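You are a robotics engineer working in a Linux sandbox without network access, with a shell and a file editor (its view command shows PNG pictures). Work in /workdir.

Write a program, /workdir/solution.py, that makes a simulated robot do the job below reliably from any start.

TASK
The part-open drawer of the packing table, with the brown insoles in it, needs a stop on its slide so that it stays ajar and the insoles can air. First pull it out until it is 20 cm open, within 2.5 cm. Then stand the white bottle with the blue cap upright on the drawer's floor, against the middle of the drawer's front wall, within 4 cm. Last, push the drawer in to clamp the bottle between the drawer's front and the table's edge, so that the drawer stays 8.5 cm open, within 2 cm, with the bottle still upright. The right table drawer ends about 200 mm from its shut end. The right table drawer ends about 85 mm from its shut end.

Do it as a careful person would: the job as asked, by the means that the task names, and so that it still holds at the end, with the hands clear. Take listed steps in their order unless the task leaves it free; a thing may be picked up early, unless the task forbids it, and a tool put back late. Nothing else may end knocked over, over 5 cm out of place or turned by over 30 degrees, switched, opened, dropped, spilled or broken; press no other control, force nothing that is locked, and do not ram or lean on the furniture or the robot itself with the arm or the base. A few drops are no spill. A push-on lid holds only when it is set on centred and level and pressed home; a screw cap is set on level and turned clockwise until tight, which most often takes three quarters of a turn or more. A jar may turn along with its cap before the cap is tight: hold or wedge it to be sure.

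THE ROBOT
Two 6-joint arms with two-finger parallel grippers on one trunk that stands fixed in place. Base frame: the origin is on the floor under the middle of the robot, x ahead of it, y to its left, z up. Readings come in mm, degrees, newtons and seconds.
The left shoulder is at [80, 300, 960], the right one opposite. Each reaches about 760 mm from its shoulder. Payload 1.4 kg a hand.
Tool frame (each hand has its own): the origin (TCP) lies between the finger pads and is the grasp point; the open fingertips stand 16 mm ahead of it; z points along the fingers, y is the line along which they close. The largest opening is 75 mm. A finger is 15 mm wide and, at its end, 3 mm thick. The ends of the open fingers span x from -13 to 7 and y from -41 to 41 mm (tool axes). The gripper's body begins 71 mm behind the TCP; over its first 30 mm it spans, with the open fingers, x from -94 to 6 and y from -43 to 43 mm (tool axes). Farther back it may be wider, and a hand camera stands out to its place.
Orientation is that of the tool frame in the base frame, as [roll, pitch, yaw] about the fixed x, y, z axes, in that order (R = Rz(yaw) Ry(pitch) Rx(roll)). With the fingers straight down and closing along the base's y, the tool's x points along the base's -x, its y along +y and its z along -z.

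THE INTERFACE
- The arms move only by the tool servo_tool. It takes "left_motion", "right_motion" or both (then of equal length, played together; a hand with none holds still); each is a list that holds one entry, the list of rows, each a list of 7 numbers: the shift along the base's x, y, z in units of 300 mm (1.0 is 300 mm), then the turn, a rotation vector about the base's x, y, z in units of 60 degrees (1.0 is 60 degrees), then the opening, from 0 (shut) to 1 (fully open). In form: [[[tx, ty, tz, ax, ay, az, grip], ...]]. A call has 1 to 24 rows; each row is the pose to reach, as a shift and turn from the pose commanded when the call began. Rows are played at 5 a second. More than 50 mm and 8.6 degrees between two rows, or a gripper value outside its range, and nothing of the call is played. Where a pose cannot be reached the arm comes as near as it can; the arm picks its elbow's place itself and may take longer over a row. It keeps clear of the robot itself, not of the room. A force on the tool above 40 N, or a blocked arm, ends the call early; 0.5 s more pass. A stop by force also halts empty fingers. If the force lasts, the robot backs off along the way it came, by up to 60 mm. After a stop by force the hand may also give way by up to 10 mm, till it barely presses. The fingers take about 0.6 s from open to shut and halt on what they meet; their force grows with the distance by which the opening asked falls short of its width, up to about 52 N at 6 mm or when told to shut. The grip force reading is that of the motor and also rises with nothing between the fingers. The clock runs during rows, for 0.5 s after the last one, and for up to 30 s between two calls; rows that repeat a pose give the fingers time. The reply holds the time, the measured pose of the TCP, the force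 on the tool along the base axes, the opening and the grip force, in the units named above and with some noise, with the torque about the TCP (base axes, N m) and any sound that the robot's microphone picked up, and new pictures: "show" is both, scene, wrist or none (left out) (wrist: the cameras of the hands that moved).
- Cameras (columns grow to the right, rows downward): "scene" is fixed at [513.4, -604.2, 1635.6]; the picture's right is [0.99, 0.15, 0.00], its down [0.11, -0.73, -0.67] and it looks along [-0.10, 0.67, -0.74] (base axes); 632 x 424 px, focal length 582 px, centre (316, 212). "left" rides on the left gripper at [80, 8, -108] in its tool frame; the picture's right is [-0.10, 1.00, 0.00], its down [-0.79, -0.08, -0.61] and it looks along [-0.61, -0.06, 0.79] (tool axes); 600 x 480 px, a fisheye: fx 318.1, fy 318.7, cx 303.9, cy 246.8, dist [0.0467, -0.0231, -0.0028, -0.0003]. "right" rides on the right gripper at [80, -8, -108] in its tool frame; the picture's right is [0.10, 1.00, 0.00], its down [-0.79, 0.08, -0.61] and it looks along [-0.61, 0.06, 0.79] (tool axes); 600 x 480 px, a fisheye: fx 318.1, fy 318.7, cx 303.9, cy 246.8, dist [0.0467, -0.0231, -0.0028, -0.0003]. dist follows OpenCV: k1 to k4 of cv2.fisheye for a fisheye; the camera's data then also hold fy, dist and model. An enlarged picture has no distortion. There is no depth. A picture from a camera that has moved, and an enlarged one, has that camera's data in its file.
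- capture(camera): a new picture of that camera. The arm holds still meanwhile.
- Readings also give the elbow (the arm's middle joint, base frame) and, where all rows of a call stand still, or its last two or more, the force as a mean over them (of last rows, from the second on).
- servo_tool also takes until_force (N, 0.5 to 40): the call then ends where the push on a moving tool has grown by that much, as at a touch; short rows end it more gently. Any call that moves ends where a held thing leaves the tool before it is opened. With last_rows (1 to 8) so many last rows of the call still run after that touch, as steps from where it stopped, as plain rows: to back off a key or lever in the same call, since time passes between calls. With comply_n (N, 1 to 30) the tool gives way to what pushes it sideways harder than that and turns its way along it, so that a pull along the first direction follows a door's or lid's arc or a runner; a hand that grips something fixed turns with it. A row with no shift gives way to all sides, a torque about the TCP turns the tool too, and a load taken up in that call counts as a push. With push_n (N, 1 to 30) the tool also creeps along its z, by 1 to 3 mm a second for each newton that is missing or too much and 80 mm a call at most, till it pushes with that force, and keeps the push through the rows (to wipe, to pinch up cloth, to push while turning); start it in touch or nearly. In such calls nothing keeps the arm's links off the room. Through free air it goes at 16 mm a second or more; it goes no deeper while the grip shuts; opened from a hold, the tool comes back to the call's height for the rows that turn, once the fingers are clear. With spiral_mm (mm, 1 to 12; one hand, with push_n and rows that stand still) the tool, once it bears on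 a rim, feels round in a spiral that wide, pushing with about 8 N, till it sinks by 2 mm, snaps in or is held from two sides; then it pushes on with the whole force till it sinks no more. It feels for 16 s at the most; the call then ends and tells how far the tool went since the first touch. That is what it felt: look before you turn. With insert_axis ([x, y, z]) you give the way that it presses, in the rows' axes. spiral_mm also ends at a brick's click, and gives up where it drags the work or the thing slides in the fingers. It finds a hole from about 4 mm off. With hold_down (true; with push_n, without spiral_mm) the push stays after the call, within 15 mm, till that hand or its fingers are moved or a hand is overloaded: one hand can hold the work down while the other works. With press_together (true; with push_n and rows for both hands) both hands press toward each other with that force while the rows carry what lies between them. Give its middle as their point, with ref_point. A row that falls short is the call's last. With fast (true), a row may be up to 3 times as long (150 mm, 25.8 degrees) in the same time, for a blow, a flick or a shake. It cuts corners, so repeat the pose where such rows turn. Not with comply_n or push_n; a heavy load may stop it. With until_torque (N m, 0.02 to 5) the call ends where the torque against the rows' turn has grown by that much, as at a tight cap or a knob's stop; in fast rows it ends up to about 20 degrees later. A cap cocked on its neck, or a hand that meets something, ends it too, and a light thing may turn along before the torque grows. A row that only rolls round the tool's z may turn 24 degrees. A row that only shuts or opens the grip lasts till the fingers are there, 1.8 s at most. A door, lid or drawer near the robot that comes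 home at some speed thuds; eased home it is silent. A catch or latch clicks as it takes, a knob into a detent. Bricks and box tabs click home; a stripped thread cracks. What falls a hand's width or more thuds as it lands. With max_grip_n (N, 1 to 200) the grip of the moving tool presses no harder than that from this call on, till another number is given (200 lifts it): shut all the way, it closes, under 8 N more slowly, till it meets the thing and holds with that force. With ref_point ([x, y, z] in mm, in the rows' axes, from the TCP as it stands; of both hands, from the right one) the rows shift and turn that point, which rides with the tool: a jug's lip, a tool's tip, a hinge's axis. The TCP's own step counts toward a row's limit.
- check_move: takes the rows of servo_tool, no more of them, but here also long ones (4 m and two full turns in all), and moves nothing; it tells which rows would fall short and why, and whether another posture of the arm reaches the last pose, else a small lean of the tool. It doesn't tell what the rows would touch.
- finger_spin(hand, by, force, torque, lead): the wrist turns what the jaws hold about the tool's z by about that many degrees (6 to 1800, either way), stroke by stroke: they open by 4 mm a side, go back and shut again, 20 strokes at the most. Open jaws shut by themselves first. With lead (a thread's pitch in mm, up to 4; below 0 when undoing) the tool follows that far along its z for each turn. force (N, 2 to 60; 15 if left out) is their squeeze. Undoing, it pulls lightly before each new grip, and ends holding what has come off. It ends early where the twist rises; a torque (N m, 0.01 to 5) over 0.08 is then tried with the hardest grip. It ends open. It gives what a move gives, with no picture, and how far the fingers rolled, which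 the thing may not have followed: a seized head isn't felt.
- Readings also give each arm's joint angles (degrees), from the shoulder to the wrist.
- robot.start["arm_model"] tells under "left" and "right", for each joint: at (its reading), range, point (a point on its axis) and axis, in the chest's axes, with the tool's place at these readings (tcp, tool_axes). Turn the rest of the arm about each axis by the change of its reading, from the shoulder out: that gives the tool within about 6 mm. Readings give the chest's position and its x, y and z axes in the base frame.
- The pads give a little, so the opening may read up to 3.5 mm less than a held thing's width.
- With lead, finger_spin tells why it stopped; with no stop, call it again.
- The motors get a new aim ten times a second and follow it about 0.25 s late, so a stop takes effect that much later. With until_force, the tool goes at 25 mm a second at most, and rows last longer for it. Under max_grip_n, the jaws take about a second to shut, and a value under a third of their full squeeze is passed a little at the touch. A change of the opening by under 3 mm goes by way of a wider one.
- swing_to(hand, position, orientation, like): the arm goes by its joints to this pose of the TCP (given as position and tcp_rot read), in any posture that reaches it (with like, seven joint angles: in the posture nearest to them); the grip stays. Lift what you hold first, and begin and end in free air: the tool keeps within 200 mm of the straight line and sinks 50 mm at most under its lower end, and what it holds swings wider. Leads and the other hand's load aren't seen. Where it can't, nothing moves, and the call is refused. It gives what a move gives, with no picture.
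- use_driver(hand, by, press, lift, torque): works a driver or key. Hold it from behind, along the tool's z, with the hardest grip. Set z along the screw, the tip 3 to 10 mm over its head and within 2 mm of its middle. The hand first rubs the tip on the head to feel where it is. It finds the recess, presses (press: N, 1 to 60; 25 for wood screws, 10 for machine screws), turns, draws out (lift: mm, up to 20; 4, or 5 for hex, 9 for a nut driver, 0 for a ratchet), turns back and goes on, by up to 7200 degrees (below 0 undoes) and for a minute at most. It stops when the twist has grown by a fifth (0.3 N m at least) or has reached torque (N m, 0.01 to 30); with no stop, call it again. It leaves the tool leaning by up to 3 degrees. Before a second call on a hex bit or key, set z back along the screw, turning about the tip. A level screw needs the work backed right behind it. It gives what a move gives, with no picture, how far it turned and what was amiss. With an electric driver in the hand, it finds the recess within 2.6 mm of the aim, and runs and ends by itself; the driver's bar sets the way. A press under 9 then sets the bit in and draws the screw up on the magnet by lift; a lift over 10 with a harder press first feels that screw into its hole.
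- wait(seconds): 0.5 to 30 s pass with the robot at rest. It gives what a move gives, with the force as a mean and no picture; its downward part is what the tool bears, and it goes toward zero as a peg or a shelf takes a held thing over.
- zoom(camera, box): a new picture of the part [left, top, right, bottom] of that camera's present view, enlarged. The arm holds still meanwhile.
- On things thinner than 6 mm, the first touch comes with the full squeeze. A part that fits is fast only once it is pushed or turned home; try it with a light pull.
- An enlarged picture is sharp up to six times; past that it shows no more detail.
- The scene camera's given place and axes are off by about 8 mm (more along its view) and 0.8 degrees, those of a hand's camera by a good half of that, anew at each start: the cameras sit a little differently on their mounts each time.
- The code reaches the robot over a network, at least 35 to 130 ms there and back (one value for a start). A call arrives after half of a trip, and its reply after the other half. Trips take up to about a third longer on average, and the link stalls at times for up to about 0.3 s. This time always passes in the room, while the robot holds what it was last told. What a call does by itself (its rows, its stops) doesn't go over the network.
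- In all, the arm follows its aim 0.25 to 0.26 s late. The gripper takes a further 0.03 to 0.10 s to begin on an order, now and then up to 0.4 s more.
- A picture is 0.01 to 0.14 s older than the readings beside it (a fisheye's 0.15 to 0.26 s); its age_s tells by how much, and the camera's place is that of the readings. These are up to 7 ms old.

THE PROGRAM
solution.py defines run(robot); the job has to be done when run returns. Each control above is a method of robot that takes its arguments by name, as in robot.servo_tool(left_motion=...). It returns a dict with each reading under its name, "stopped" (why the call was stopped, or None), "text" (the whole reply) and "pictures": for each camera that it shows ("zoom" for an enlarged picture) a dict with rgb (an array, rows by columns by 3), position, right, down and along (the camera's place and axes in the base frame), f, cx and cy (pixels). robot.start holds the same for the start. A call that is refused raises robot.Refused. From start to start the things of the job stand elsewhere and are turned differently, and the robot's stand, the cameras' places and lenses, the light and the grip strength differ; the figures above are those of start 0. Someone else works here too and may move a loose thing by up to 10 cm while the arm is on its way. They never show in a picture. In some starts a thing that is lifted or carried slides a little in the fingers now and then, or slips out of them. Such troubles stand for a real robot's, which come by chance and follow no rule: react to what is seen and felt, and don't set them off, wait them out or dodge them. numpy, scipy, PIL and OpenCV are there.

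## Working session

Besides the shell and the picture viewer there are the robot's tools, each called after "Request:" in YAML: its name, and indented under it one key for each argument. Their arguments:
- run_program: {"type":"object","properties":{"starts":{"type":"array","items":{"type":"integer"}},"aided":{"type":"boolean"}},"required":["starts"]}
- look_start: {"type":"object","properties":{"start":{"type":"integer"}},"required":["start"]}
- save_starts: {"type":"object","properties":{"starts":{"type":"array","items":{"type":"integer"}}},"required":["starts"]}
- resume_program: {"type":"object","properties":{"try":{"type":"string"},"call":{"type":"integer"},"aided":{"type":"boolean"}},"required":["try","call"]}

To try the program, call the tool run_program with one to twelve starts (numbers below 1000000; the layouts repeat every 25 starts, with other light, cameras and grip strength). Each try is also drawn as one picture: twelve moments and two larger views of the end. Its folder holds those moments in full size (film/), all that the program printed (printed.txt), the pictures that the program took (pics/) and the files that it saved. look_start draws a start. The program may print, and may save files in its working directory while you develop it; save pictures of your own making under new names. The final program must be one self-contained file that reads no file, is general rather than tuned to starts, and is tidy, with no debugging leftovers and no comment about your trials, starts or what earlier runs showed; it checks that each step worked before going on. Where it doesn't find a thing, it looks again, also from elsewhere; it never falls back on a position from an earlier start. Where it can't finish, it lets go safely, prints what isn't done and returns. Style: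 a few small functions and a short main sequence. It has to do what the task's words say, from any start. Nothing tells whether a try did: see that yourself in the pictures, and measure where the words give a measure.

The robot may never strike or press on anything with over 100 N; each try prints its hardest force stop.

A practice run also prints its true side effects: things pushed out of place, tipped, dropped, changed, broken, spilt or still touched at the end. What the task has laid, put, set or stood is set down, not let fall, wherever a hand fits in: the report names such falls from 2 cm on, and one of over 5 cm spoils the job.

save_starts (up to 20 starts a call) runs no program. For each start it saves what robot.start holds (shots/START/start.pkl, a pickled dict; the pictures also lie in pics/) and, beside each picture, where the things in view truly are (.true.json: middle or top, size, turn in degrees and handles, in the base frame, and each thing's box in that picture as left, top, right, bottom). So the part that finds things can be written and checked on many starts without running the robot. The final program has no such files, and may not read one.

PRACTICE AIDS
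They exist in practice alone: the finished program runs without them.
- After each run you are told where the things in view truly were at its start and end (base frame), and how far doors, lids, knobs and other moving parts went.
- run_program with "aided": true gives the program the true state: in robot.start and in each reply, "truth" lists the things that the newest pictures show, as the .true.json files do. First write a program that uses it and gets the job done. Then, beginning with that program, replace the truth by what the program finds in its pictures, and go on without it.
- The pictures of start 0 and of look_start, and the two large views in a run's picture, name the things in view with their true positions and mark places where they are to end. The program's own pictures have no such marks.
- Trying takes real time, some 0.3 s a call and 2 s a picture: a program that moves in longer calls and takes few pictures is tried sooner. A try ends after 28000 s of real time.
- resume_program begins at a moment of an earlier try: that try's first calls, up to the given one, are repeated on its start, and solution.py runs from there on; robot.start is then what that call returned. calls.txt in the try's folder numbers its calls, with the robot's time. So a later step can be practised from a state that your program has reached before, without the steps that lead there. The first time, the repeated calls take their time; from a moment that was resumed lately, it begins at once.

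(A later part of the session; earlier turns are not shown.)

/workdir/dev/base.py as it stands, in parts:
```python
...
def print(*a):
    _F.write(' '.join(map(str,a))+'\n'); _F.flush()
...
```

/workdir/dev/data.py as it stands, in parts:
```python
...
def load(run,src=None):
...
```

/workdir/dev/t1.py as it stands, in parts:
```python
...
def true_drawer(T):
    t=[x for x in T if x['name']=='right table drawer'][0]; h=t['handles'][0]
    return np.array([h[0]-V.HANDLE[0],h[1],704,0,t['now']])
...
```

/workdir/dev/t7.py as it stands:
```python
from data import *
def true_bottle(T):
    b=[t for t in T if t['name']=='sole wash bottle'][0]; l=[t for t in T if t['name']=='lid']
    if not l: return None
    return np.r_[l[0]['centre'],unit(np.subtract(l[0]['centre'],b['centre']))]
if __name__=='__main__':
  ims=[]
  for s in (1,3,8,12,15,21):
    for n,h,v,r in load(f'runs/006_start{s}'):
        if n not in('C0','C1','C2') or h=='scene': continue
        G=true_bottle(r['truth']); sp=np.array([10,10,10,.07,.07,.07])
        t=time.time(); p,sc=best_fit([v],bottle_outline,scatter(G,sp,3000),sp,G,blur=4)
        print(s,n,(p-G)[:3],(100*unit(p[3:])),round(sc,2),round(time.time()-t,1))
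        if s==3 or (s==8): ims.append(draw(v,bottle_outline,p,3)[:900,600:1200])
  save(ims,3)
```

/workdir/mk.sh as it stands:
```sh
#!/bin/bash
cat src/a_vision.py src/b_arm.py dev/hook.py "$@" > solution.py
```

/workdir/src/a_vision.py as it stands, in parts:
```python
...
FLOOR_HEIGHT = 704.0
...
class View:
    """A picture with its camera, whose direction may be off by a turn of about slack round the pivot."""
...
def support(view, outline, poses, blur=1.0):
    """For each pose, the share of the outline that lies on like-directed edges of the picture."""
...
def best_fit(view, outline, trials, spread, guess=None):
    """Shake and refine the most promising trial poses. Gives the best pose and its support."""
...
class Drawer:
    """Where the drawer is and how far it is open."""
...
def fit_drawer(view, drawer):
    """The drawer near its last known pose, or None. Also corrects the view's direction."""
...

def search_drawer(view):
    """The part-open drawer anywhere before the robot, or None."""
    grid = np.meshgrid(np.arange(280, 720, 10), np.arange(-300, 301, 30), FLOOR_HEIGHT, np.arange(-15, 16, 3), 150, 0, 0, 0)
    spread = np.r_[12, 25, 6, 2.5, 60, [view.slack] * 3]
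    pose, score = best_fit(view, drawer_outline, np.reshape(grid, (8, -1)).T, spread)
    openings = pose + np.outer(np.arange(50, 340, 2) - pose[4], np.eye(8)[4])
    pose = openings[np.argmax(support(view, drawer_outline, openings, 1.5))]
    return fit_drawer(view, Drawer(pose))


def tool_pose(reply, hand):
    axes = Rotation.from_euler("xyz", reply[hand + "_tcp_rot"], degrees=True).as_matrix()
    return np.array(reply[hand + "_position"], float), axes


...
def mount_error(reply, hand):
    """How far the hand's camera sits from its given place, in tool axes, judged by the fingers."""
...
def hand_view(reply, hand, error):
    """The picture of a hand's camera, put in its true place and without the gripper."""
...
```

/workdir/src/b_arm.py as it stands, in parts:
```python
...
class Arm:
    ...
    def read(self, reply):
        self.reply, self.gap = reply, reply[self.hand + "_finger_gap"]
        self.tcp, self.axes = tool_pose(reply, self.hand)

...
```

```bash
cd /workdir && cat src/b_arm.py && cat dev/hook.py && cat dev/e6.py
```

```text
class Unfinished(Exception):
    """A step of the job could not be done."""


def pointing(yaw, dip):
    """Tool axes for fingers that head along yaw and dip below the level, with the camera underneath."""
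    return turn(UP * yaw) @ turn([0, 90 + dip, 0])


def bearing(direction):
    return np.degrees(np.arctan2(direction[1], direction[0]))


def turn_between(old, new):
    return Rotation.from_matrix(new @ np.swapaxes(old, -1, -2)).as_rotvec(degrees=True)


def gripper_points(gap):
    """Points on the fingers, the gripper's body and the camera, in tool axes."""
    sections = [(-13, 3, 16), (-25, 8, -13), (-55, 23, -51), (-70, 23, -68)]
    rings = [[(x, side * (gap / 2 + y), z) for x, y in ((7, 0), (7, thick), (back, thick), (back, 0))]
             for side in (-1, 1) for back, thick, z in sections]
    lines = [(a, b, 0) for i in (0, 1, 2, 4, 5, 6) for a, b in zip(rings[i], rings[i + 1])]
    rings = [[(7, -50, z), (7, 50, z), (-94, 50, z), (-94, -50, z)] for z in (-71, -100, -150, -200)]
    rings += [[(x, y, -108 + z) for x, y in ((65, -22), (65, 22), (98, 22), (98, -22))] for z in (-14, 14)]
    lines += [(ring[i - 1], ring[i], 0) for ring in rings for i in range(4)] + [((0, 0, -120), (80, 0, -108), 0)]
    return np.vstack([strokes(lines, 14)[0], [line[0] for line in lines]])


def clearance(drawer, tcps, axes, gap):
    """For each pose of the gripper, how far it stays from the furniture."""
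    points = drawer.local(np.asarray(tcps)[..., None, :] + spin(gripper_points(gap), axes))
    return box_distance(points, drawer.boxes()).min(-1)


class Arm:
    """One arm with its gripper and camera."""

    def __init__(self, robot, hand):
        self.robot, self.hand, self.side, self.opening = robot, hand, 1 if hand == "left" else -1, 1.0
        self.read(robot.start)
        self.home = self.tcp, self.axes
        self.mount = mount_error(robot.start, hand)[0]

    def read(self, reply):
        self.reply, self.gap = reply, reply[self.hand + "_finger_gap"]
        self.tcp, self.axes = tool_pose(reply, self.hand)

    def reaches(self, tcps, axes):
        """Which poses the arm's model reaches with room left in every joint."""
        start = self.robot.start
        model = {name: np.array(value, float) for name, value in start["arm_model"][self.hand].items()}
        chest = np.transpose(start["chest axes"])
        tcps, axes = (tcps - np.array(start["chest position"])) @ chest, chest.T @ axes
        spare = np.array([8, 8, 0, 25, 7, 8, 8])
        angles = np.tile(model["at"], (len(axes), 1))
        for _ in range(30):
            rotation, shift, joints = np.eye(3), np.zeros(3), []
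            for axis, point, angle in zip(model["axis"], model["point"], (angles - model["at"]).T):
                joints.append((rotation @ axis, rotation @ point + shift))
                rotation = rotation @ turn(np.outer(angle, axis))
                shift = joints[-1][1] - rotation @ point
            tcp = rotation @ model["tcp"] + shift
            miss = np.c_[tcps - tcp, 3 * turn_between(rotation @ model["tool_axes"].T, axes)]
            slopes = np.stack([np.c_[np.radians(np.cross(axis, tcp - point)), 3 * axis + 0 * tcp] for axis, point in joints], 1)
            step = np.linalg.solve(slopes @ slopes.transpose(0, 2, 1) + 0.3 * np.eye(7), slopes @ miss[..., None])
            angles = np.clip(angles + np.clip(step[..., 0], -15, 15), model["range"][:, 0] + spare, model["range"][:, 1] - spare)
        return np.linalg.norm(miss, axis=1) < 2

    def motion(self, steps):
        return {self.hand + "_motion": [[[*map(float, step / np.repeat([300, 60], 3)), self.opening] for step in steps]]}

    def shift(self, shift, rotation=(0, 0, 0), pace=40, **options):
        """Command a straight move, at so many mm a row. Tells whether it ran to its end."""
        rows = int(np.ceil(max(1, np.linalg.norm(shift) / pace, np.linalg.norm(rotation) / 7.5)))
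        step = np.r_[shift, rotation] / rows
        for count in map(len, np.array_split(range(rows), 1 + (rows - 1) // 23)):
            steps = np.outer([*range(1, count + 1), count], step)
            self.read(self.robot.servo_tool(**self.motion(steps), **options))
            if self.reply["stopped"]:
                return False
        return True

    def move(self, tcp, axes=None, pace=40, within=4.0, tries=3):
        """Go to a pose, and make up for what the soft joints fall short. Tells whether it got there."""
        for _ in range(tries):
            if not self.shift(tcp - self.tcp, np.zeros(3) if axes is None else turn_between(self.axes, axes), pace):
                return False
            if np.linalg.norm(tcp - self.tcp) < within:
                return True
        return False

    def grip(self, opening, force=200):
        self.opening = opening
        self.read(self.robot.servo_tool(**self.motion(np.zeros((5, 6))), max_grip_n=force))

    def look(self):
        return hand_view({**self.reply, "pictures": self.robot.capture(camera=self.hand)["pictures"]}, self.hand, self.mount)


# ---- development only
import pickle
_F=open('trace.txt','w'); LOG=[]
np.set_printoptions(precision=1,suppress=True,linewidth=200)
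def say(*a):
    _F.write(' '.join(map(str,a))+'\n'); _F.flush()
def thing(r,name):
    return ([t for t in r.get('truth',[]) if t['name']==name]+[None])[0]
def brief(r):
    b,l,d=thing(r,'sole wash bottle'),thing(r,'lid'),thing(r,'right table drawer')
    return ' '.join([f"B{b['centre']} tilt {b['tilt']}" if b else '',f"cap{l['centre']}" if l else '',f"open {d['now']}" if d else ''])
class Spy:
    def __init__(s,robot): s._r=robot; s.start=robot.start; s.Refused=robot.Refused; s.n=0; LOG.append(('start',robot.start))
    def __getattr__(s,name):
        f=getattr(s._r,name)
        def g(**k):
            r=f(**k); s.n+=1
            if name=='servo_tool':
                for h in('left','right'):
                    if h+'_motion' in k:
                        m=np.array(k[h+'_motion'][0]); say(s.n,h[0].upper(),'t',r['time'],len(m),'d',m[-1,:3]*300,m[-1,3:6]*60,'->',r[h+'_position'],r[h+'_tcp_rot'],'F',r[h+'_ft_force'],'gap',r[h+'_finger_gap'],r[h+'_grip_force'],r['stopped'] or '')
            elif name=='check_move': say(s.n,'check',r['text'][:150].replace('\n',' '))
            else: say(s.n,name,k,brief(r))
            if r.get('pictures'): LOG.append((s.n,r))
            return r
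        return g
def dump(): pickle.dump(LOG,open('log.pkl','wb'))
MODEL={'arm_model': {'left': {'at': [-0.08, 26.41, 0.0, 92.29, 62.09, 89.62, -0.32], 'range': [[-148.0, 173.0], [-88.0, 118.0], [0.0, 0.0], [2.0, 175.0], [-88.0, 88.0], [2.0, 178.0], [-118.0, 118.0]], 'point': [[60.0, 300.0, -40.9], [80.0, 300.0, 0.0], [80.0, 300.0, 0.0], [197.4, 300.2, 236.4], [441.1, 300.5, 171.4], [479.6, 300.6, 96.9], [439.6, 300.3, 62.1]], 'axis': [[0.0, 0.0, -1.0], [-0.0014, 1.0, 0.0], [0.0, 0.0, 0.0], [-0.0014, 1.0, 0.0], [-0.0014, 1.0, 0.0], [0.9999, 0.0014, -0.0137], [0.0137, 0.0066, 0.9999]], 'slides': [False, False, False, False, False, False, False], 'tcp': [393.9, 299.6, -68.3], 'tool_axes': [[-0.9999, 0.0041, 0.0137], [0.004, 1.0, -0.0067], [-0.0137, -0.0066, -0.9999]]}, 'right': {'at': [-0.11, 26.81, 0.0, 93.35, 60.58, 90.34, -0.24], 'range': [[-148.0, 173.0], [-88.0, 118.0], [0.0, 0.0], [2.0, 175.0], [-88.0, 88.0], [2.0, 178.0], [-118.0, 118.0]], 'point': [[60.0, -300.0, -40.9], [80.0, -300.0, 0.0], [80.0, -300.0, 0.0], [199.1, -300.2, 235.6], [441.1, -300.7, 164.4], [479.6, -300.8, 89.9], [439.6, -300.9, 55.1]], 'axis': [[0.0, 0.0, 1.0], [0.0019, 1.0, 0.0], [0.0, 0.0, 0.0], [0.0019, 1.0, 0.0], [0.0019, 1.0, 0.0], [-0.9999, 0.0019, 0.0129], [-0.0129, -0.0058, -0.9999]], 'slides': [False, False, False, False, False, False, False], 'tcp': [394.0, -301.8, -75.3], 'tool_axes': [[-0.9999, -0.0023, 0.0129], [-0.0024, 1.0, -0.0058], [-0.0129, -0.0058, -0.9999]]}}, 'chest position': [-0.1, -0.1, 959.8], 'chest axes': [[1.0, 0.0, 0.0], [0.0, 1.0, 0.0], [0.0, 0.0, 1.0]]}
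def resumed(robot):
    robot=Spy(robot)
    if 'arm_model' not in robot.start or len(robot.start['pictures'])<3:
        g=[min(1,robot.start.get(h+'_finger_gap',75)/75) for h in('left','right')]
        robot.start={**MODEL,**robot.servo_tool(left_motion=[[[0,0,0,0,0,0,g[0]]]],right_motion=[[[0,0,0,0,0,0,g[1]]]],show='both')}
    return robot
def tb(robot):
    r=robot.capture(camera='scene')
    if not thing(r,'lid'): r=robot.capture(camera='left')
    c=np.array(thing(r,'lid')['centre']); return c,unit(c-thing(r,'sole wash bottle')['centre'])
def run(robot):
    robot=resumed(robot)
    L=Arm(robot,'left'); c,a=tb(robot); D=Drawer([413,-20,704,0,210])
    C=[(d,ps,turn(a*ps)@pointing(bearing(-a),d)) for d in(60,70,80,90) for ps in(-20,-10,0,10,20,30)]
    A=np.array([x[2] for x in C]); cl=np.min([clearance(D,c-k*A[:,:,2],A,46) for k in(0,30,60,90)],0); ok=L.reaches(c+0*A[:,0],A)&L.reaches(c-100*A[:,:,2],A)

    G=A[np.argmax(cl-100*~ok)]; L.opening=.62
    L.move(c-110*G[:,2],G); v=L.look()
    sp=np.array([10,10,10,.07,.07,.07]); g=np.r_[c,a]; p,sc=best_fit([v],bottle_outline,scatter(g,sp,3000),sp,g,blur=4); say(p-g,sc)
    L.move(p[:3],G,pace=15,within=2,tries=2); L.look()
    L.grip(0,FORCE); L.look(); tb(robot)
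    p0=L.tcp; spot=np.array([413+85,40,704+168]); E=pointing(-40,50); rv=turn_between(G,E)
    for f in (.2,.4,.6,.8,1):
        L.move(p0+(spot-p0)*[f,f,np.sin(f*np.pi/2)],turn(rv*f*f)@G,pace=12,tries=2); tb(robot); L.look()
    L.move(spot-[0,0,20],E,pace=6,tries=2); tb(robot)
    L.grip(1); tb(robot); L.shift(-60*E[:,2]); tb(robot); dump()
FORCE=5
```

View /workdir/start0/pics/000_scene.png

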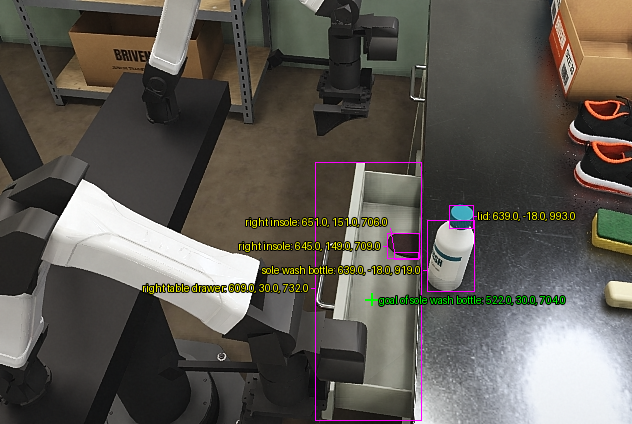

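```bash
cd /workdir && cat dev/e2.py | head -120; cat dev/sim.py dev/data.py dev/t1.py dev/t11.py dev/show.py; ls runs/006_start1; head -c 1500 shots/0/pics/000_scene.true.json
```

```text
def run(robot):
    keep('start',robot.start)
    h=np.array(truth(robot.start,'right table drawer')['handles'][0])
    b=np.array(truth(robot.start,'sole wash bottle')['centre'])
    L=Arm(robot,'left'); R=Arm(robot,'right')
    def look(a,name,p,Rm,show='wrist',**k):
        a.go(p,Rm,**k); keep(name,a.go(p,Rm,show=show))
    look(L,'A0',[h[0]-30,h[1]+120,960],tool(-10,75))
    look(L,'A1',[h[0]-10,h[1]+10,930],tool(0,80))
    HR=handle_R(1)
    look(L,'B0',h-HR[:,2]*120,HR,grip=.45)
    look(L,'B1',h-HR[:,2]*50,HR)
    look(L,'B2',h,HR,show='both')
    keep('B3',L.step([0,0,0],grip=0,hold=4,show='both'))
    keep('B4',L.step([-60,0,0],mm=8,show='both'))
    print(truth(L.r,'right table drawer'))
    keep('B5',L.step([0,0,0],grip=.45,hold=3,show='wrist'))
    keep('B6',L.step(-HR[:,2]*120,show='wrist'))
    h=np.array(truth(L.r,'right table drawer')['handles'][0]); print(h)
    look(L,'O0',[h[0]+70,h[1]+200,900],tool(-90,70),show='both',grip=1)
    look(L,'O1',[h[0]+70,h[1]+230,950],tool(-90,80),show='wrist')
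    yaw=np.degrees(np.arctan2(b[1]+300,b[0]-60)); G=tool(yaw,20); u=np.array([np.cos(np.radians(yaw)),np.sin(np.radians(yaw)),0])
    cap=np.array([b[0],b[1],992])
    look(R,'C0',cap-u*130,G)
    look(R,'C1',cap-u*50,G)
    look(R,'C2',cap,G,show='both')
    keep('C3',R.step([0,0,0],grip=0,hold=6,show='both',max_grip_n=30))
    keep('C4',R.step([0,0,25],mm=8,show='both'))
    print(truth(R.r,'sole wash bottle'))
    G=tool(15,20)
    look(R,'D0',[h[0]+85+25,h[1],1010],G,show='both',mm=15); print(truth(R.r,'sole wash bottle')); keep('D0l',robot.capture(camera='left'))
    look(R,'D1',[h[0]+85+25,h[1],875],G,show='both',mm=15); print(truth(R.r,'sole wash bottle')); keep('D1l',robot.capture(camera='left'))
import sys,pickle,time,json,glob; sys.path[:0]=['src','dev']
exec(''.join(open(f).read() for f in sorted(glob.glob('/workdir/src/[a-c]_*.py'))))
np.set_printoptions(precision=1,suppress=True,linewidth=200)
class Fake: start=pickle.load(open('/workdir/shots/0/start.pkl','rb'))
L,R=Arm(Fake,'left'),Arm(Fake,'right')
def dr(hx,hy,o): return Drawer([hx+51,hy,704,0,140]).opened_to(o)
import sys; sys.path[:0]=['src','dev']
from t1 import *
def load(run,src=None):
    L=pickle.load(open(run+'/log.pkl','rb')); out=[]; last={}; err={}
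    for n,r in L:
        for k in r:
            if k.startswith(('left_','right_')): last[k]=r[k]
        r={**last,**r}
        for h in('left','right'):
            if h in r['pictures']:
                if h not in err: err[h]=mount_error(r,h)[0]
                out.append((n,h,hand_view(r,h,err[h]),r))
        if 'scene' in r['pictures']: out.append((n,'scene',View(r['pictures']['scene']),r))
    return out
import sys,pickle,json,time; sys.path[:0]=['src','dev']
from a_vision import *
import a_vision as V
np.set_printoptions(precision=1,suppress=True,linewidth=160)
def draw(view,outline,pose,k=2,im=None,col=None):
    px,n,sh,sd=trace(view,outline,pose)
    if im is None: im=cv2.resize(view.rgb,None,fx=k,fy=k,interpolation=cv2.INTER_CUBIC)
    for u,nn,s,d in zip(px[0],n[0],sh[0],sd):
        if s>.5:
            u=(u+.5)*k-.5
            cv2.circle(im,(int(u[0]*16),int(u[1]*16)),24,col or ((255,0,0) if d else (0,255,0)),-1,cv2.LINE_AA,4)
            if d: cv2.line(im,(int(u[0]),int(u[1])),(int(u[0]+nn[0]*6),int(u[1]+nn[1]*6)),(255,0,0))
    return im
def save(ims,cols=3,out='pics/a.png'):
    h=max(i.shape[0] for i in ims); w=max(i.shape[1] for i in ims)
    S=np.zeros((h*((len(ims)+cols-1)//cols),w*cols,3),np.uint8)
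    for k,i in enumerate(ims): S[k//cols*h:k//cols*h+i.shape[0],k%cols*w:k%cols*w+i.shape[1]]=i
    cv2.imwrite(out,S[:,:,::-1])
def true_drawer(T):
    t=[x for x in T if x['name']=='right table drawer'][0]; h=t['handles'][0]
    return np.array([h[0]-V.HANDLE[0],h[1],704,0,t['now']])
if __name__=='__main__':
    ims=[]
    for s in range(25):
        st=pickle.load(open(f'shots/{s}/start.pkl','rb')); T=json.load(open(f'shots/{s}/pics/000_scene.true.json'))['things']
        v=View(st['pictures']['scene']); g=np.r_[true_drawer(T),0,0,0]; sp=np.array([12,12,8,1,5,.6,.6,.6])
        t=time.time(); p,sc=best_fit([v],drawer_outline,scatter(g,sp,2000),sp,g)
        print(s,p-g,round(sc,2),round(time.time()-t,1))
        if s in(0,1,12,21): ims.append(draw(v,drawer_outline,p,1.5))
    save(ims,2)
from t7 import *
import sys
for s in range(25):
    st=pickle.load(open(f'shots/{s}/start.pkl','rb')); T=json.load(open(f'shots/{s}/pics/000_scene.true.json'))['things']
    v=View(st['pictures']['scene']); t=time.time(); d=search_drawer(v); t1=time.time()
    if d is None: print(s,'no drawer'); continue
    sc=support(v,drawer_outline,np.r_[d.pose,0,0,0])[0]
    b=search_bottle(v,d); G=true_bottle(T); D=Drawer(true_drawer(T))
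    print(s,d.pose-D.pose,round(sc,2),round(t1-t,1),b and (d.local(b.cap)-D.local(G[:3]),round(b.tilt),support(v,bottle_outline,np.r_[b.cap,b.axis]).round(2).tolist()),round(time.time()-t1,1))
import sys,pickle
from PIL import Image, ImageDraw
def show(run,names,out='pics/a.png',cols=3,w=600):
    L=dict(pickle.load(open(run+'/log.pkl','rb')))
    ims=[]
    for n in names:
        k,c=n.split(':'); i=Image.fromarray(L[k]['pictures'][c]['rgb']); i=i.resize((w,int(i.height*w/i.width))); ImageDraw.Draw(i).text((3,3),n,fill='yellow'); ims.append(i)
    h=max(i.height for i in ims)
    S=Image.new('RGB',(w*cols,h*((len(ims)+cols-1)//cols)))
    for k,i in enumerate(ims): S.paste(i,((k%cols)*w,(k//cols)*h))
    S.save(out)
if __name__=='__main__': show(sys.argv[1],sys.argv[2:])
calls.txt
film
film.png
log.pkl
pics
printed.txt
solution.py
{"time_s": 0.0, "things": [{"name": "right table drawer", "centre": [609.0, 30.0, 732.0], "handles": [[432.0, 30.0, 745.0]], "moves": "slides", "axis": [-1.0, 0.0, 0.0], "now": 140.0, "shut_open": [0.0, 340.0], "box": [315, 162, 421, 420]}, {"name": "sole wash bottle", "centre": [639.0, -18.0, 919.0], "size": [56.0, 56.0, 158.0], "yaw": -101.0, "tilt": 0, "foot_top_z": [840.0, 998.0], "box": [427, 220, 474, 291]}, {"name": "right insole", "centre": [645.0, 149.0, 709.0], "size": [72.0, 198.0, 4.0], "yaw": -92.0, "tilt": 0, "foot_top_z": [707.0, 711.0], "box": [387, 233, 419, 258]}, {"name": "right insole", "centre": [651.0, 151.0, 706.0], "size": [72.0, 198.0, 4.0], "yaw": -89.0, "tilt": 0, "foot_top_z": [704.0, 707.0], "box": [394, 252, 418, 259]}, {"name": "lid", "centre": [639.0, -18.0, 993.0], "size": [32.0, 32.0, 16.0], "yaw": -101.0, "tilt": 0, "foot_top_z": [985.0, 1001.0], "box": [449, 205, 473, 228]}, {"name": "emergency stop button",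 "centre": [679.0, -572.0, 929.0], "handles": [[679.0, -572.0, 934.0]], "moves": "slides", "axis": [0.0, 0.0, -1.0], "now": 0.0, "shut_open": [0.0, 8.0]}, {"name": "red stop button", "centre": [679.0, -638.0, 912.0], "handles": [[679.0, -638.0, 918.0]], "moves": "slides", "axis": [0.0, 0.0, -1.0], "now": -0.0, "shut_open": [0.0, 4.0]}]}
```

```bash
cd /workdir && python - <<'E'
import re
p='src/a_vision.py'; s=open(p).read()
old=s[s.index('def search_drawer(view):'):s.index('def tool_pose')]
new='''def search_drawer(view):
    """The part-open drawer anywhere before the robot, or None."""
    grid = np.meshgrid(np.arange(280, 720, 10), np.arange(-300, 301, 30), FLOOR_HEIGHT, np.arange(-15, 16, 3), 150, 0, 0, 0)
    spread = np.r_[12, 25, 6, 2.5, 25, [view.slack] * 3]
    pose, score = best_fit(view, drawer_outline, np.reshape(grid, (8, -1)).T, spread)
    openings = pose + np.outer(np.arange(80, 240, 2) - pose[4], np.eye(8)[4])
    pose = openings[np.argmax(support(view, drawer_outline, openings, 1.5))]
    return fit_drawer(view, Drawer(pose))


'''
open(p,'w').write(s.replace(old,new))
E
cat > dev/t12.py <<'E'
from t7 import *
import sys
for s in range(25):
    st=pickle.load(open(f'shots/{s}/start.pkl','rb')); T=json.load(open(f'shots/{s}/pics/000_scene.true.json'))['things']
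    v=View(st['pictures']['scene']); t=time.time(); d=search_drawer(v); t1=time.time()
    if d is None: print(s,'no drawer'); continue
    D=Drawer(true_drawer(T)); out=[s,d.pose-D.pose]
    for h in('left','right'):
        w=hand_view(st,h,mount_error(st,h)[0]); e=fit_drawer(w,d)
        out+= [e and (e.pose-D.pose), e and round(support(w,drawer_outline,np.r_[e.pose,0,0,0])[0],2)]
    print(*out)
E
python dev/t12.py
```

```text
0 [-5.6 -3.6  9.4  0.6  2.1] [ 0.2 -0.4  0.6  0.6 -1.2] 0.65 [-7.4  1.4  0.1  0.6 -2.3] 0.59
1 [-26.3  -0.5  -9.9  -0.4 -20.7] [-12.5   0.3   3.8  -0.5  -9.5] 0.6 [-16.4  -2.    1.6  -0.3 -20.2] 0.58
2 [-14.4   4.8  -4.7  -0.2   1.4] [-1.6 -1.2 -2.4 -0.2 -0.3] 0.68 [-0.8  1.5 -2.3 -0.1 -2.9] 0.58
3 [ 6.3 -6.3 -5.  -0.8 -7. ] [-0.8 -1.5 -5.  -0.7 -1. ] 0.65 [ 1.3 -6.8 -2.8 -0.7 -7. ] 0.55
4 [21.7 -2.2 -4.3 -1.   0.7] [-0.1 -1.3 -5.8 -0.9  3.1] 0.63 [10.1  2.2 -5.  -1.1  2.3] 0.59
5 [ 3.4  8.9 -5.7 -0.8  1.7] [ 2.3  0.4 -4.2 -0.7  1. ] 0.66 [ 3.5 11.7 -0.8 -0.7  2.4] 0.6
6 [ 6.4 -6.   0.5  0.3 -0.7] [ 1.9  0.4 -2.6  0.3 -0.1] 0.64 [-1.1  0.3  0.7  0.3 -1.8] 0.52
7 [-7.8  2.6 -0.4  0.7  0.6] [ 0.4 -0.2  0.1  0.6 -0.7] 0.65 [-6.6 -6.7  3.8  0.7  1.4] 0.54
8 [-10.9   2.2  -0.4  -0.6  -0.1] [-4.2 -0.2 -1.4 -0.6 -2.5] 0.66 [-0.3 -2.1  1.2 -0.5 -1.5] 0.6
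9 [ 9.6 17.9  7.9  0.3  0.2] [ 0.9  0.  -1.1  0.3  0.3] 0.62 [-3.5 -7.   9.6  0.3  4.6] 0.58
10 [-13.5  -2.9  -5.5   0.1   0.7] [-1.8 -1.1 -1.7  0.  -1. ] 0.66 [-5.3  3.2  0.4  0.1  0.4] 0.55
11 [-6.9  8.2  6.7 -0.4  0.6] [-5.4 -2.8 -0.8 -0.4 -2.7] 0.6 [ -4.1 -17.6  13.6  -0.4   0.4] 0.57
12 [-11.3   8.5  -6.3  -0.2   1.3] [-2.2 -0.3 -3.9 -0.3 -1.7] 0.63 [-2.5 -5.5  2.9 -0.2 -1.8] 0.52
13 [12.4 -1.4 -5.1 -0.1 -2.6] [ 3.7  1.6 -7.1 -0.1 -0.4] 0.65 [ 6.4  4.1 -5.  -0.1 -0.7] 0.6
14 [ 0.  20.7 -4.9  0.4  2.2] [ 0.9 -0.  -2.1  0.5  0.4] 0.62 [-3.   5.4 -3.7  0.4  4.6] 0.47
15 [10.2 -8.7  2.1  0.5 -1.8] [ 1.1 -0.1  0.2  0.5 -1.2] 0.67 [-4.4  0.   0.5  0.4 -1.8] 0.59
16 [-14.6  -3.9   1.8  -0.4  -0.3] [-5.8 -2.2  0.3 -0.5 -3.5] 0.67 [-7.8 -7.   6.  -0.4 -5.5] 0.59
17 [-11.6   0.9  -1.4  -0.7   0.5] [-6.  -2.5 -2.3 -0.7 -0.5] 0.57 [-1.1  0.4 -0.8 -0.6 -2.5] 0.59
18 [-0.  -8.8  4.4  0.5 -0.2] [-0.3  1.5 -1.6  0.4 -2.5] 0.65 [-5.1 -3.2  4.   0.4  0.1] 0.55
19 [-7.7 -3.5  4.8  0.4  1.2] [-0.2  0.8 -1.1  0.3 -1.6] 0.63 [-6.1  3.9  0.2  0.4 -2.1] 0.55
20 [-3.8  3.9 11.8 -0.1  1. ] [-3.5 -2.4 -0.7 -0.1 -1. ] 0.62 [-6.2 -3.8 11.2 -0.1 -0.8] 0.57
21 [-13.8  -3.8  -6.8   1.4   1.6] [ 4.6  1.2 -1.5  1.3 -0.5] 0.6 [-8.7 -0.2 -4.4  1.4 -2.9] 0.62
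22 [-8.1 12.   0.5 -0.5  1.3] [-4.8 -1.5 -1.7 -0.5 -0. ] 0.58 [-1.6  0.9  0.1 -0.4 -2.3] 0.62
23 [-10.2  -1.9  -1.6   0.3   2.2] [ 1.1  0.9 -1.2  0.3 -0.6] 0.65 [-8.   2.7  1.   0.4 -2.5] 0.54
24 [15.8  5.4 -8.3 -0.5 -0.3] [ 0.9  0.4 -6.1 -0.4  1.2] 0.6 [ 6.6  4.3 -6.6 -0.5  2.2] 0.55
```

```bash
cd /workdir && grep -h -i -E "slip|left the|leaves|lost|stopp" runs/00[789]*/trace.txt runs/00[789]*/printed.txt | cut -c1-330 | head; sed -n 1,40p runs/008_start15/trace.txt 2>/dev/null | cut -c1-230
```

```text
right t 16.6 p [588.8, -33.4, 963.8] rot [179.8, 72.5, -157.6] F [0.2, 0.1, 0.3] gap 0.0 41.1 q [28.1, 29.6, 0.0, 100.4, -22.5, 95.3, 1.7] stopped in row 4 (right hand): the held thing left the tool; the commanded pose is now the measured one
right t 20.1 p [527.1, 27.3, 973.5] rot [-178.2, 74.1, -151.1] F [0.4, 0.1, 0.5] gap 0.0 41.7 q [37.8, 24.7, 0.0, 106.9, -25.3, 100.4, 2.5] stopped in row 4 (right hand): the held thing left the tool; the commanded pose is now the measured one
['stopped', 'text', 'taken', 'truth', 'pictures']
{'stopped': None, 'text': 'every row is in reach', 'every row is in reach': '', 'truth': [{'name': 'right table drawer', 'centre': [609.0, -20.0, 732.0], 'handles': [[432.0, -20.0, 745.0]], 'moves': 'slides', 'axis': [-1.0, 0.0, 0.0], 'now': 140.0, 'shut_open': [0.0, 340.0]}, {'name': 'sole wash bottle', 'centre': [532.0, 64.0, 
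{'stopped': None, 'text': 'left hand would fall short: row 2 (row 2: joint 4 at its end (1 is at the shoulder); short by 337.0 mm and 0.0 degrees; no clear posture reaches the last pose from here)', 'left hand would fall short': 'row 2 (row 2: joint 4 at its end (1 is at the shoulder); short by 337.0 mm and 0.0 degrees; no clear
{'stopped': None, 'text': 'left hand would fall short: row 1 (row 1: joint 6 at its end (1 is at the shoulder); short by 1.0 mm and 49.0 degrees; no clear posture reaches the last pose from here)', 'left hand would fall short': 'row 1 (row 1: joint 6 at its end (1 is at the shoulder); short by 1.0 mm and 49.0 degrees; no clear p
{'stopped': None, 'text': 'every row is in reach', 'every row is in reach': '', 'truth': [{'name': 'right table drawer', 'centre': [609.0, -20.0, 732.0], 'handles': [[432.0, -20.0, 745.0]], 'moves': 'slides', 'axis': [-1.0, 0.0, 0.0], 'now': 140.0, 'shut_open': [0.0, 340.0]}, {'name': 'sole wash bottle', 'centre': [532.0, 64.0, 
{'stopped': None, 'text': 'left hand would fall short: row 1 (row 1: joint 4 at its end (1 is at the shoulder); short by 103.0 mm and 0.0 degrees; no clear posture reaches the last pose from here; it does with the tool turned by [-21.0, -21.0, 0.0] degrees about the base axes)', 'left hand would fall short': 'row 1 (row 1: joint
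go [503.7 -74.2 938. ]
right t 3.2 p [504.6, -73.6, 941.5] rot [177.9, 75.0, -155.1] F [-1.2, -1.8, 3.0] gap 75.0 0.0 q [26.8, 15.4, 0.0, 130.2, -40.6, 89.7, 0.5] None
go [503.7 -74.2 938. ]
right t 4.2 p [504.7, -74.1, 939.5] rot [-179.1, 75.3, -152.1] F [1.2, 0.1, 3.5] gap 75.0 0.0 q [26.9, 15.8, 0.0, 130.6, -41.6, 90.0, -0.2] None
   true [616.0, -17.0, 919.0] 0
go [619.6 -15.2 938. ]
right t 6.2 p [616.6, -16.6, 938.7] rot [-179.5, 75.3, -152.5] F [-4.9, -2.4, 0.9] gap 75.0 0.1 q [27.0, 38.4, 0.0, 94.9, -28.6, 90.1, -0.1] None
go [619.6 -15.2 938. ]
right t 7.4 p [619.6, -15.2, 936.8] rot [-179.5, 75.3, -152.5] F [-5.1, -2.8, 0.4] gap 75.0 0.0 q [27.0, 39.3, 0.0, 93.9, -28.4, 90.1, -0.1] None
right t 9.4 p [620.2, -15.2, 937.3] rot [-179.4, 74.9, -152.5] F [-3.2, -2.1, 0.5] gap 54.6 53.6 q [27.0, 39.3, 0.0, 93.4, -27.6, 90.2, -0.1] None
right t 11.5 p [618.7, -16.1, 940.4] rot [-179.5, 69.8, -152.7] F [-0.1, -0.4, -4.9] gap 54.6 53.6 q [27.0, 38.8, 0.0, 88.6, -17.1, 90.2, -0.1] None
   true [612.0, -17.0, 921.0] 5
right t 13.1 p [599.1, -8.6, 941.4] rot [-178.5, 68.9, -151.3] F [6.4, 3.7, -2.7] gap 54.6 53.7 q [28.8, 36.0, 0.0, 92.2, -17.1, 91.6, 0.0] None
   true [592.0, -10.0, 922.0] 6
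right t 14.7 p [579.0, -0.7, 942.9] rot [-178.0, 68.8, -150.8] F [7.4, 4.7, -1.9] gap 54.6 54.0 q [30.9, 33.2, 0.0, 96.5, -18.4, 93.6, 0.6] None
   true [572.0, -2.0, 923.0] 6
right t 16.3 p [559.4, 7.1, 943.8] rot [-177.3, 68.9, -150.2] F [3.4, 2.3, -3.0] gap 54.6 54.0 q [33.1, 30.6, 0.0, 100.4, -19.8, 95.7, 1.2] None
   true [553.0, 6.0, 924.0] 6
right t 17.9 p [539.4, 14.7, 944.4] rot [-176.6, 68.9, -149.5] F [3.8, 2.7, -2.1] gap 54.6 53.8 q [35.5, 28.2, 0.0, 104.1, -21.0, 98.0, 1.8] None
   true [533.0, 13.0, 925.0] 6
right t 20.1 p [527.1, 27.3, 973.5] rot [-178.2, 74.1, -151.1] F [0.4, 0.1, 0.5] gap 0.0 41.7 q [37.8, 24.7, 0.0, 106.9, -25.3, 100.4, 2.5] stopped in row 4 (right hand): the held thing left the tool; the commanded pose is now the
   true [468.0, 115.0, 731.0] 90
```

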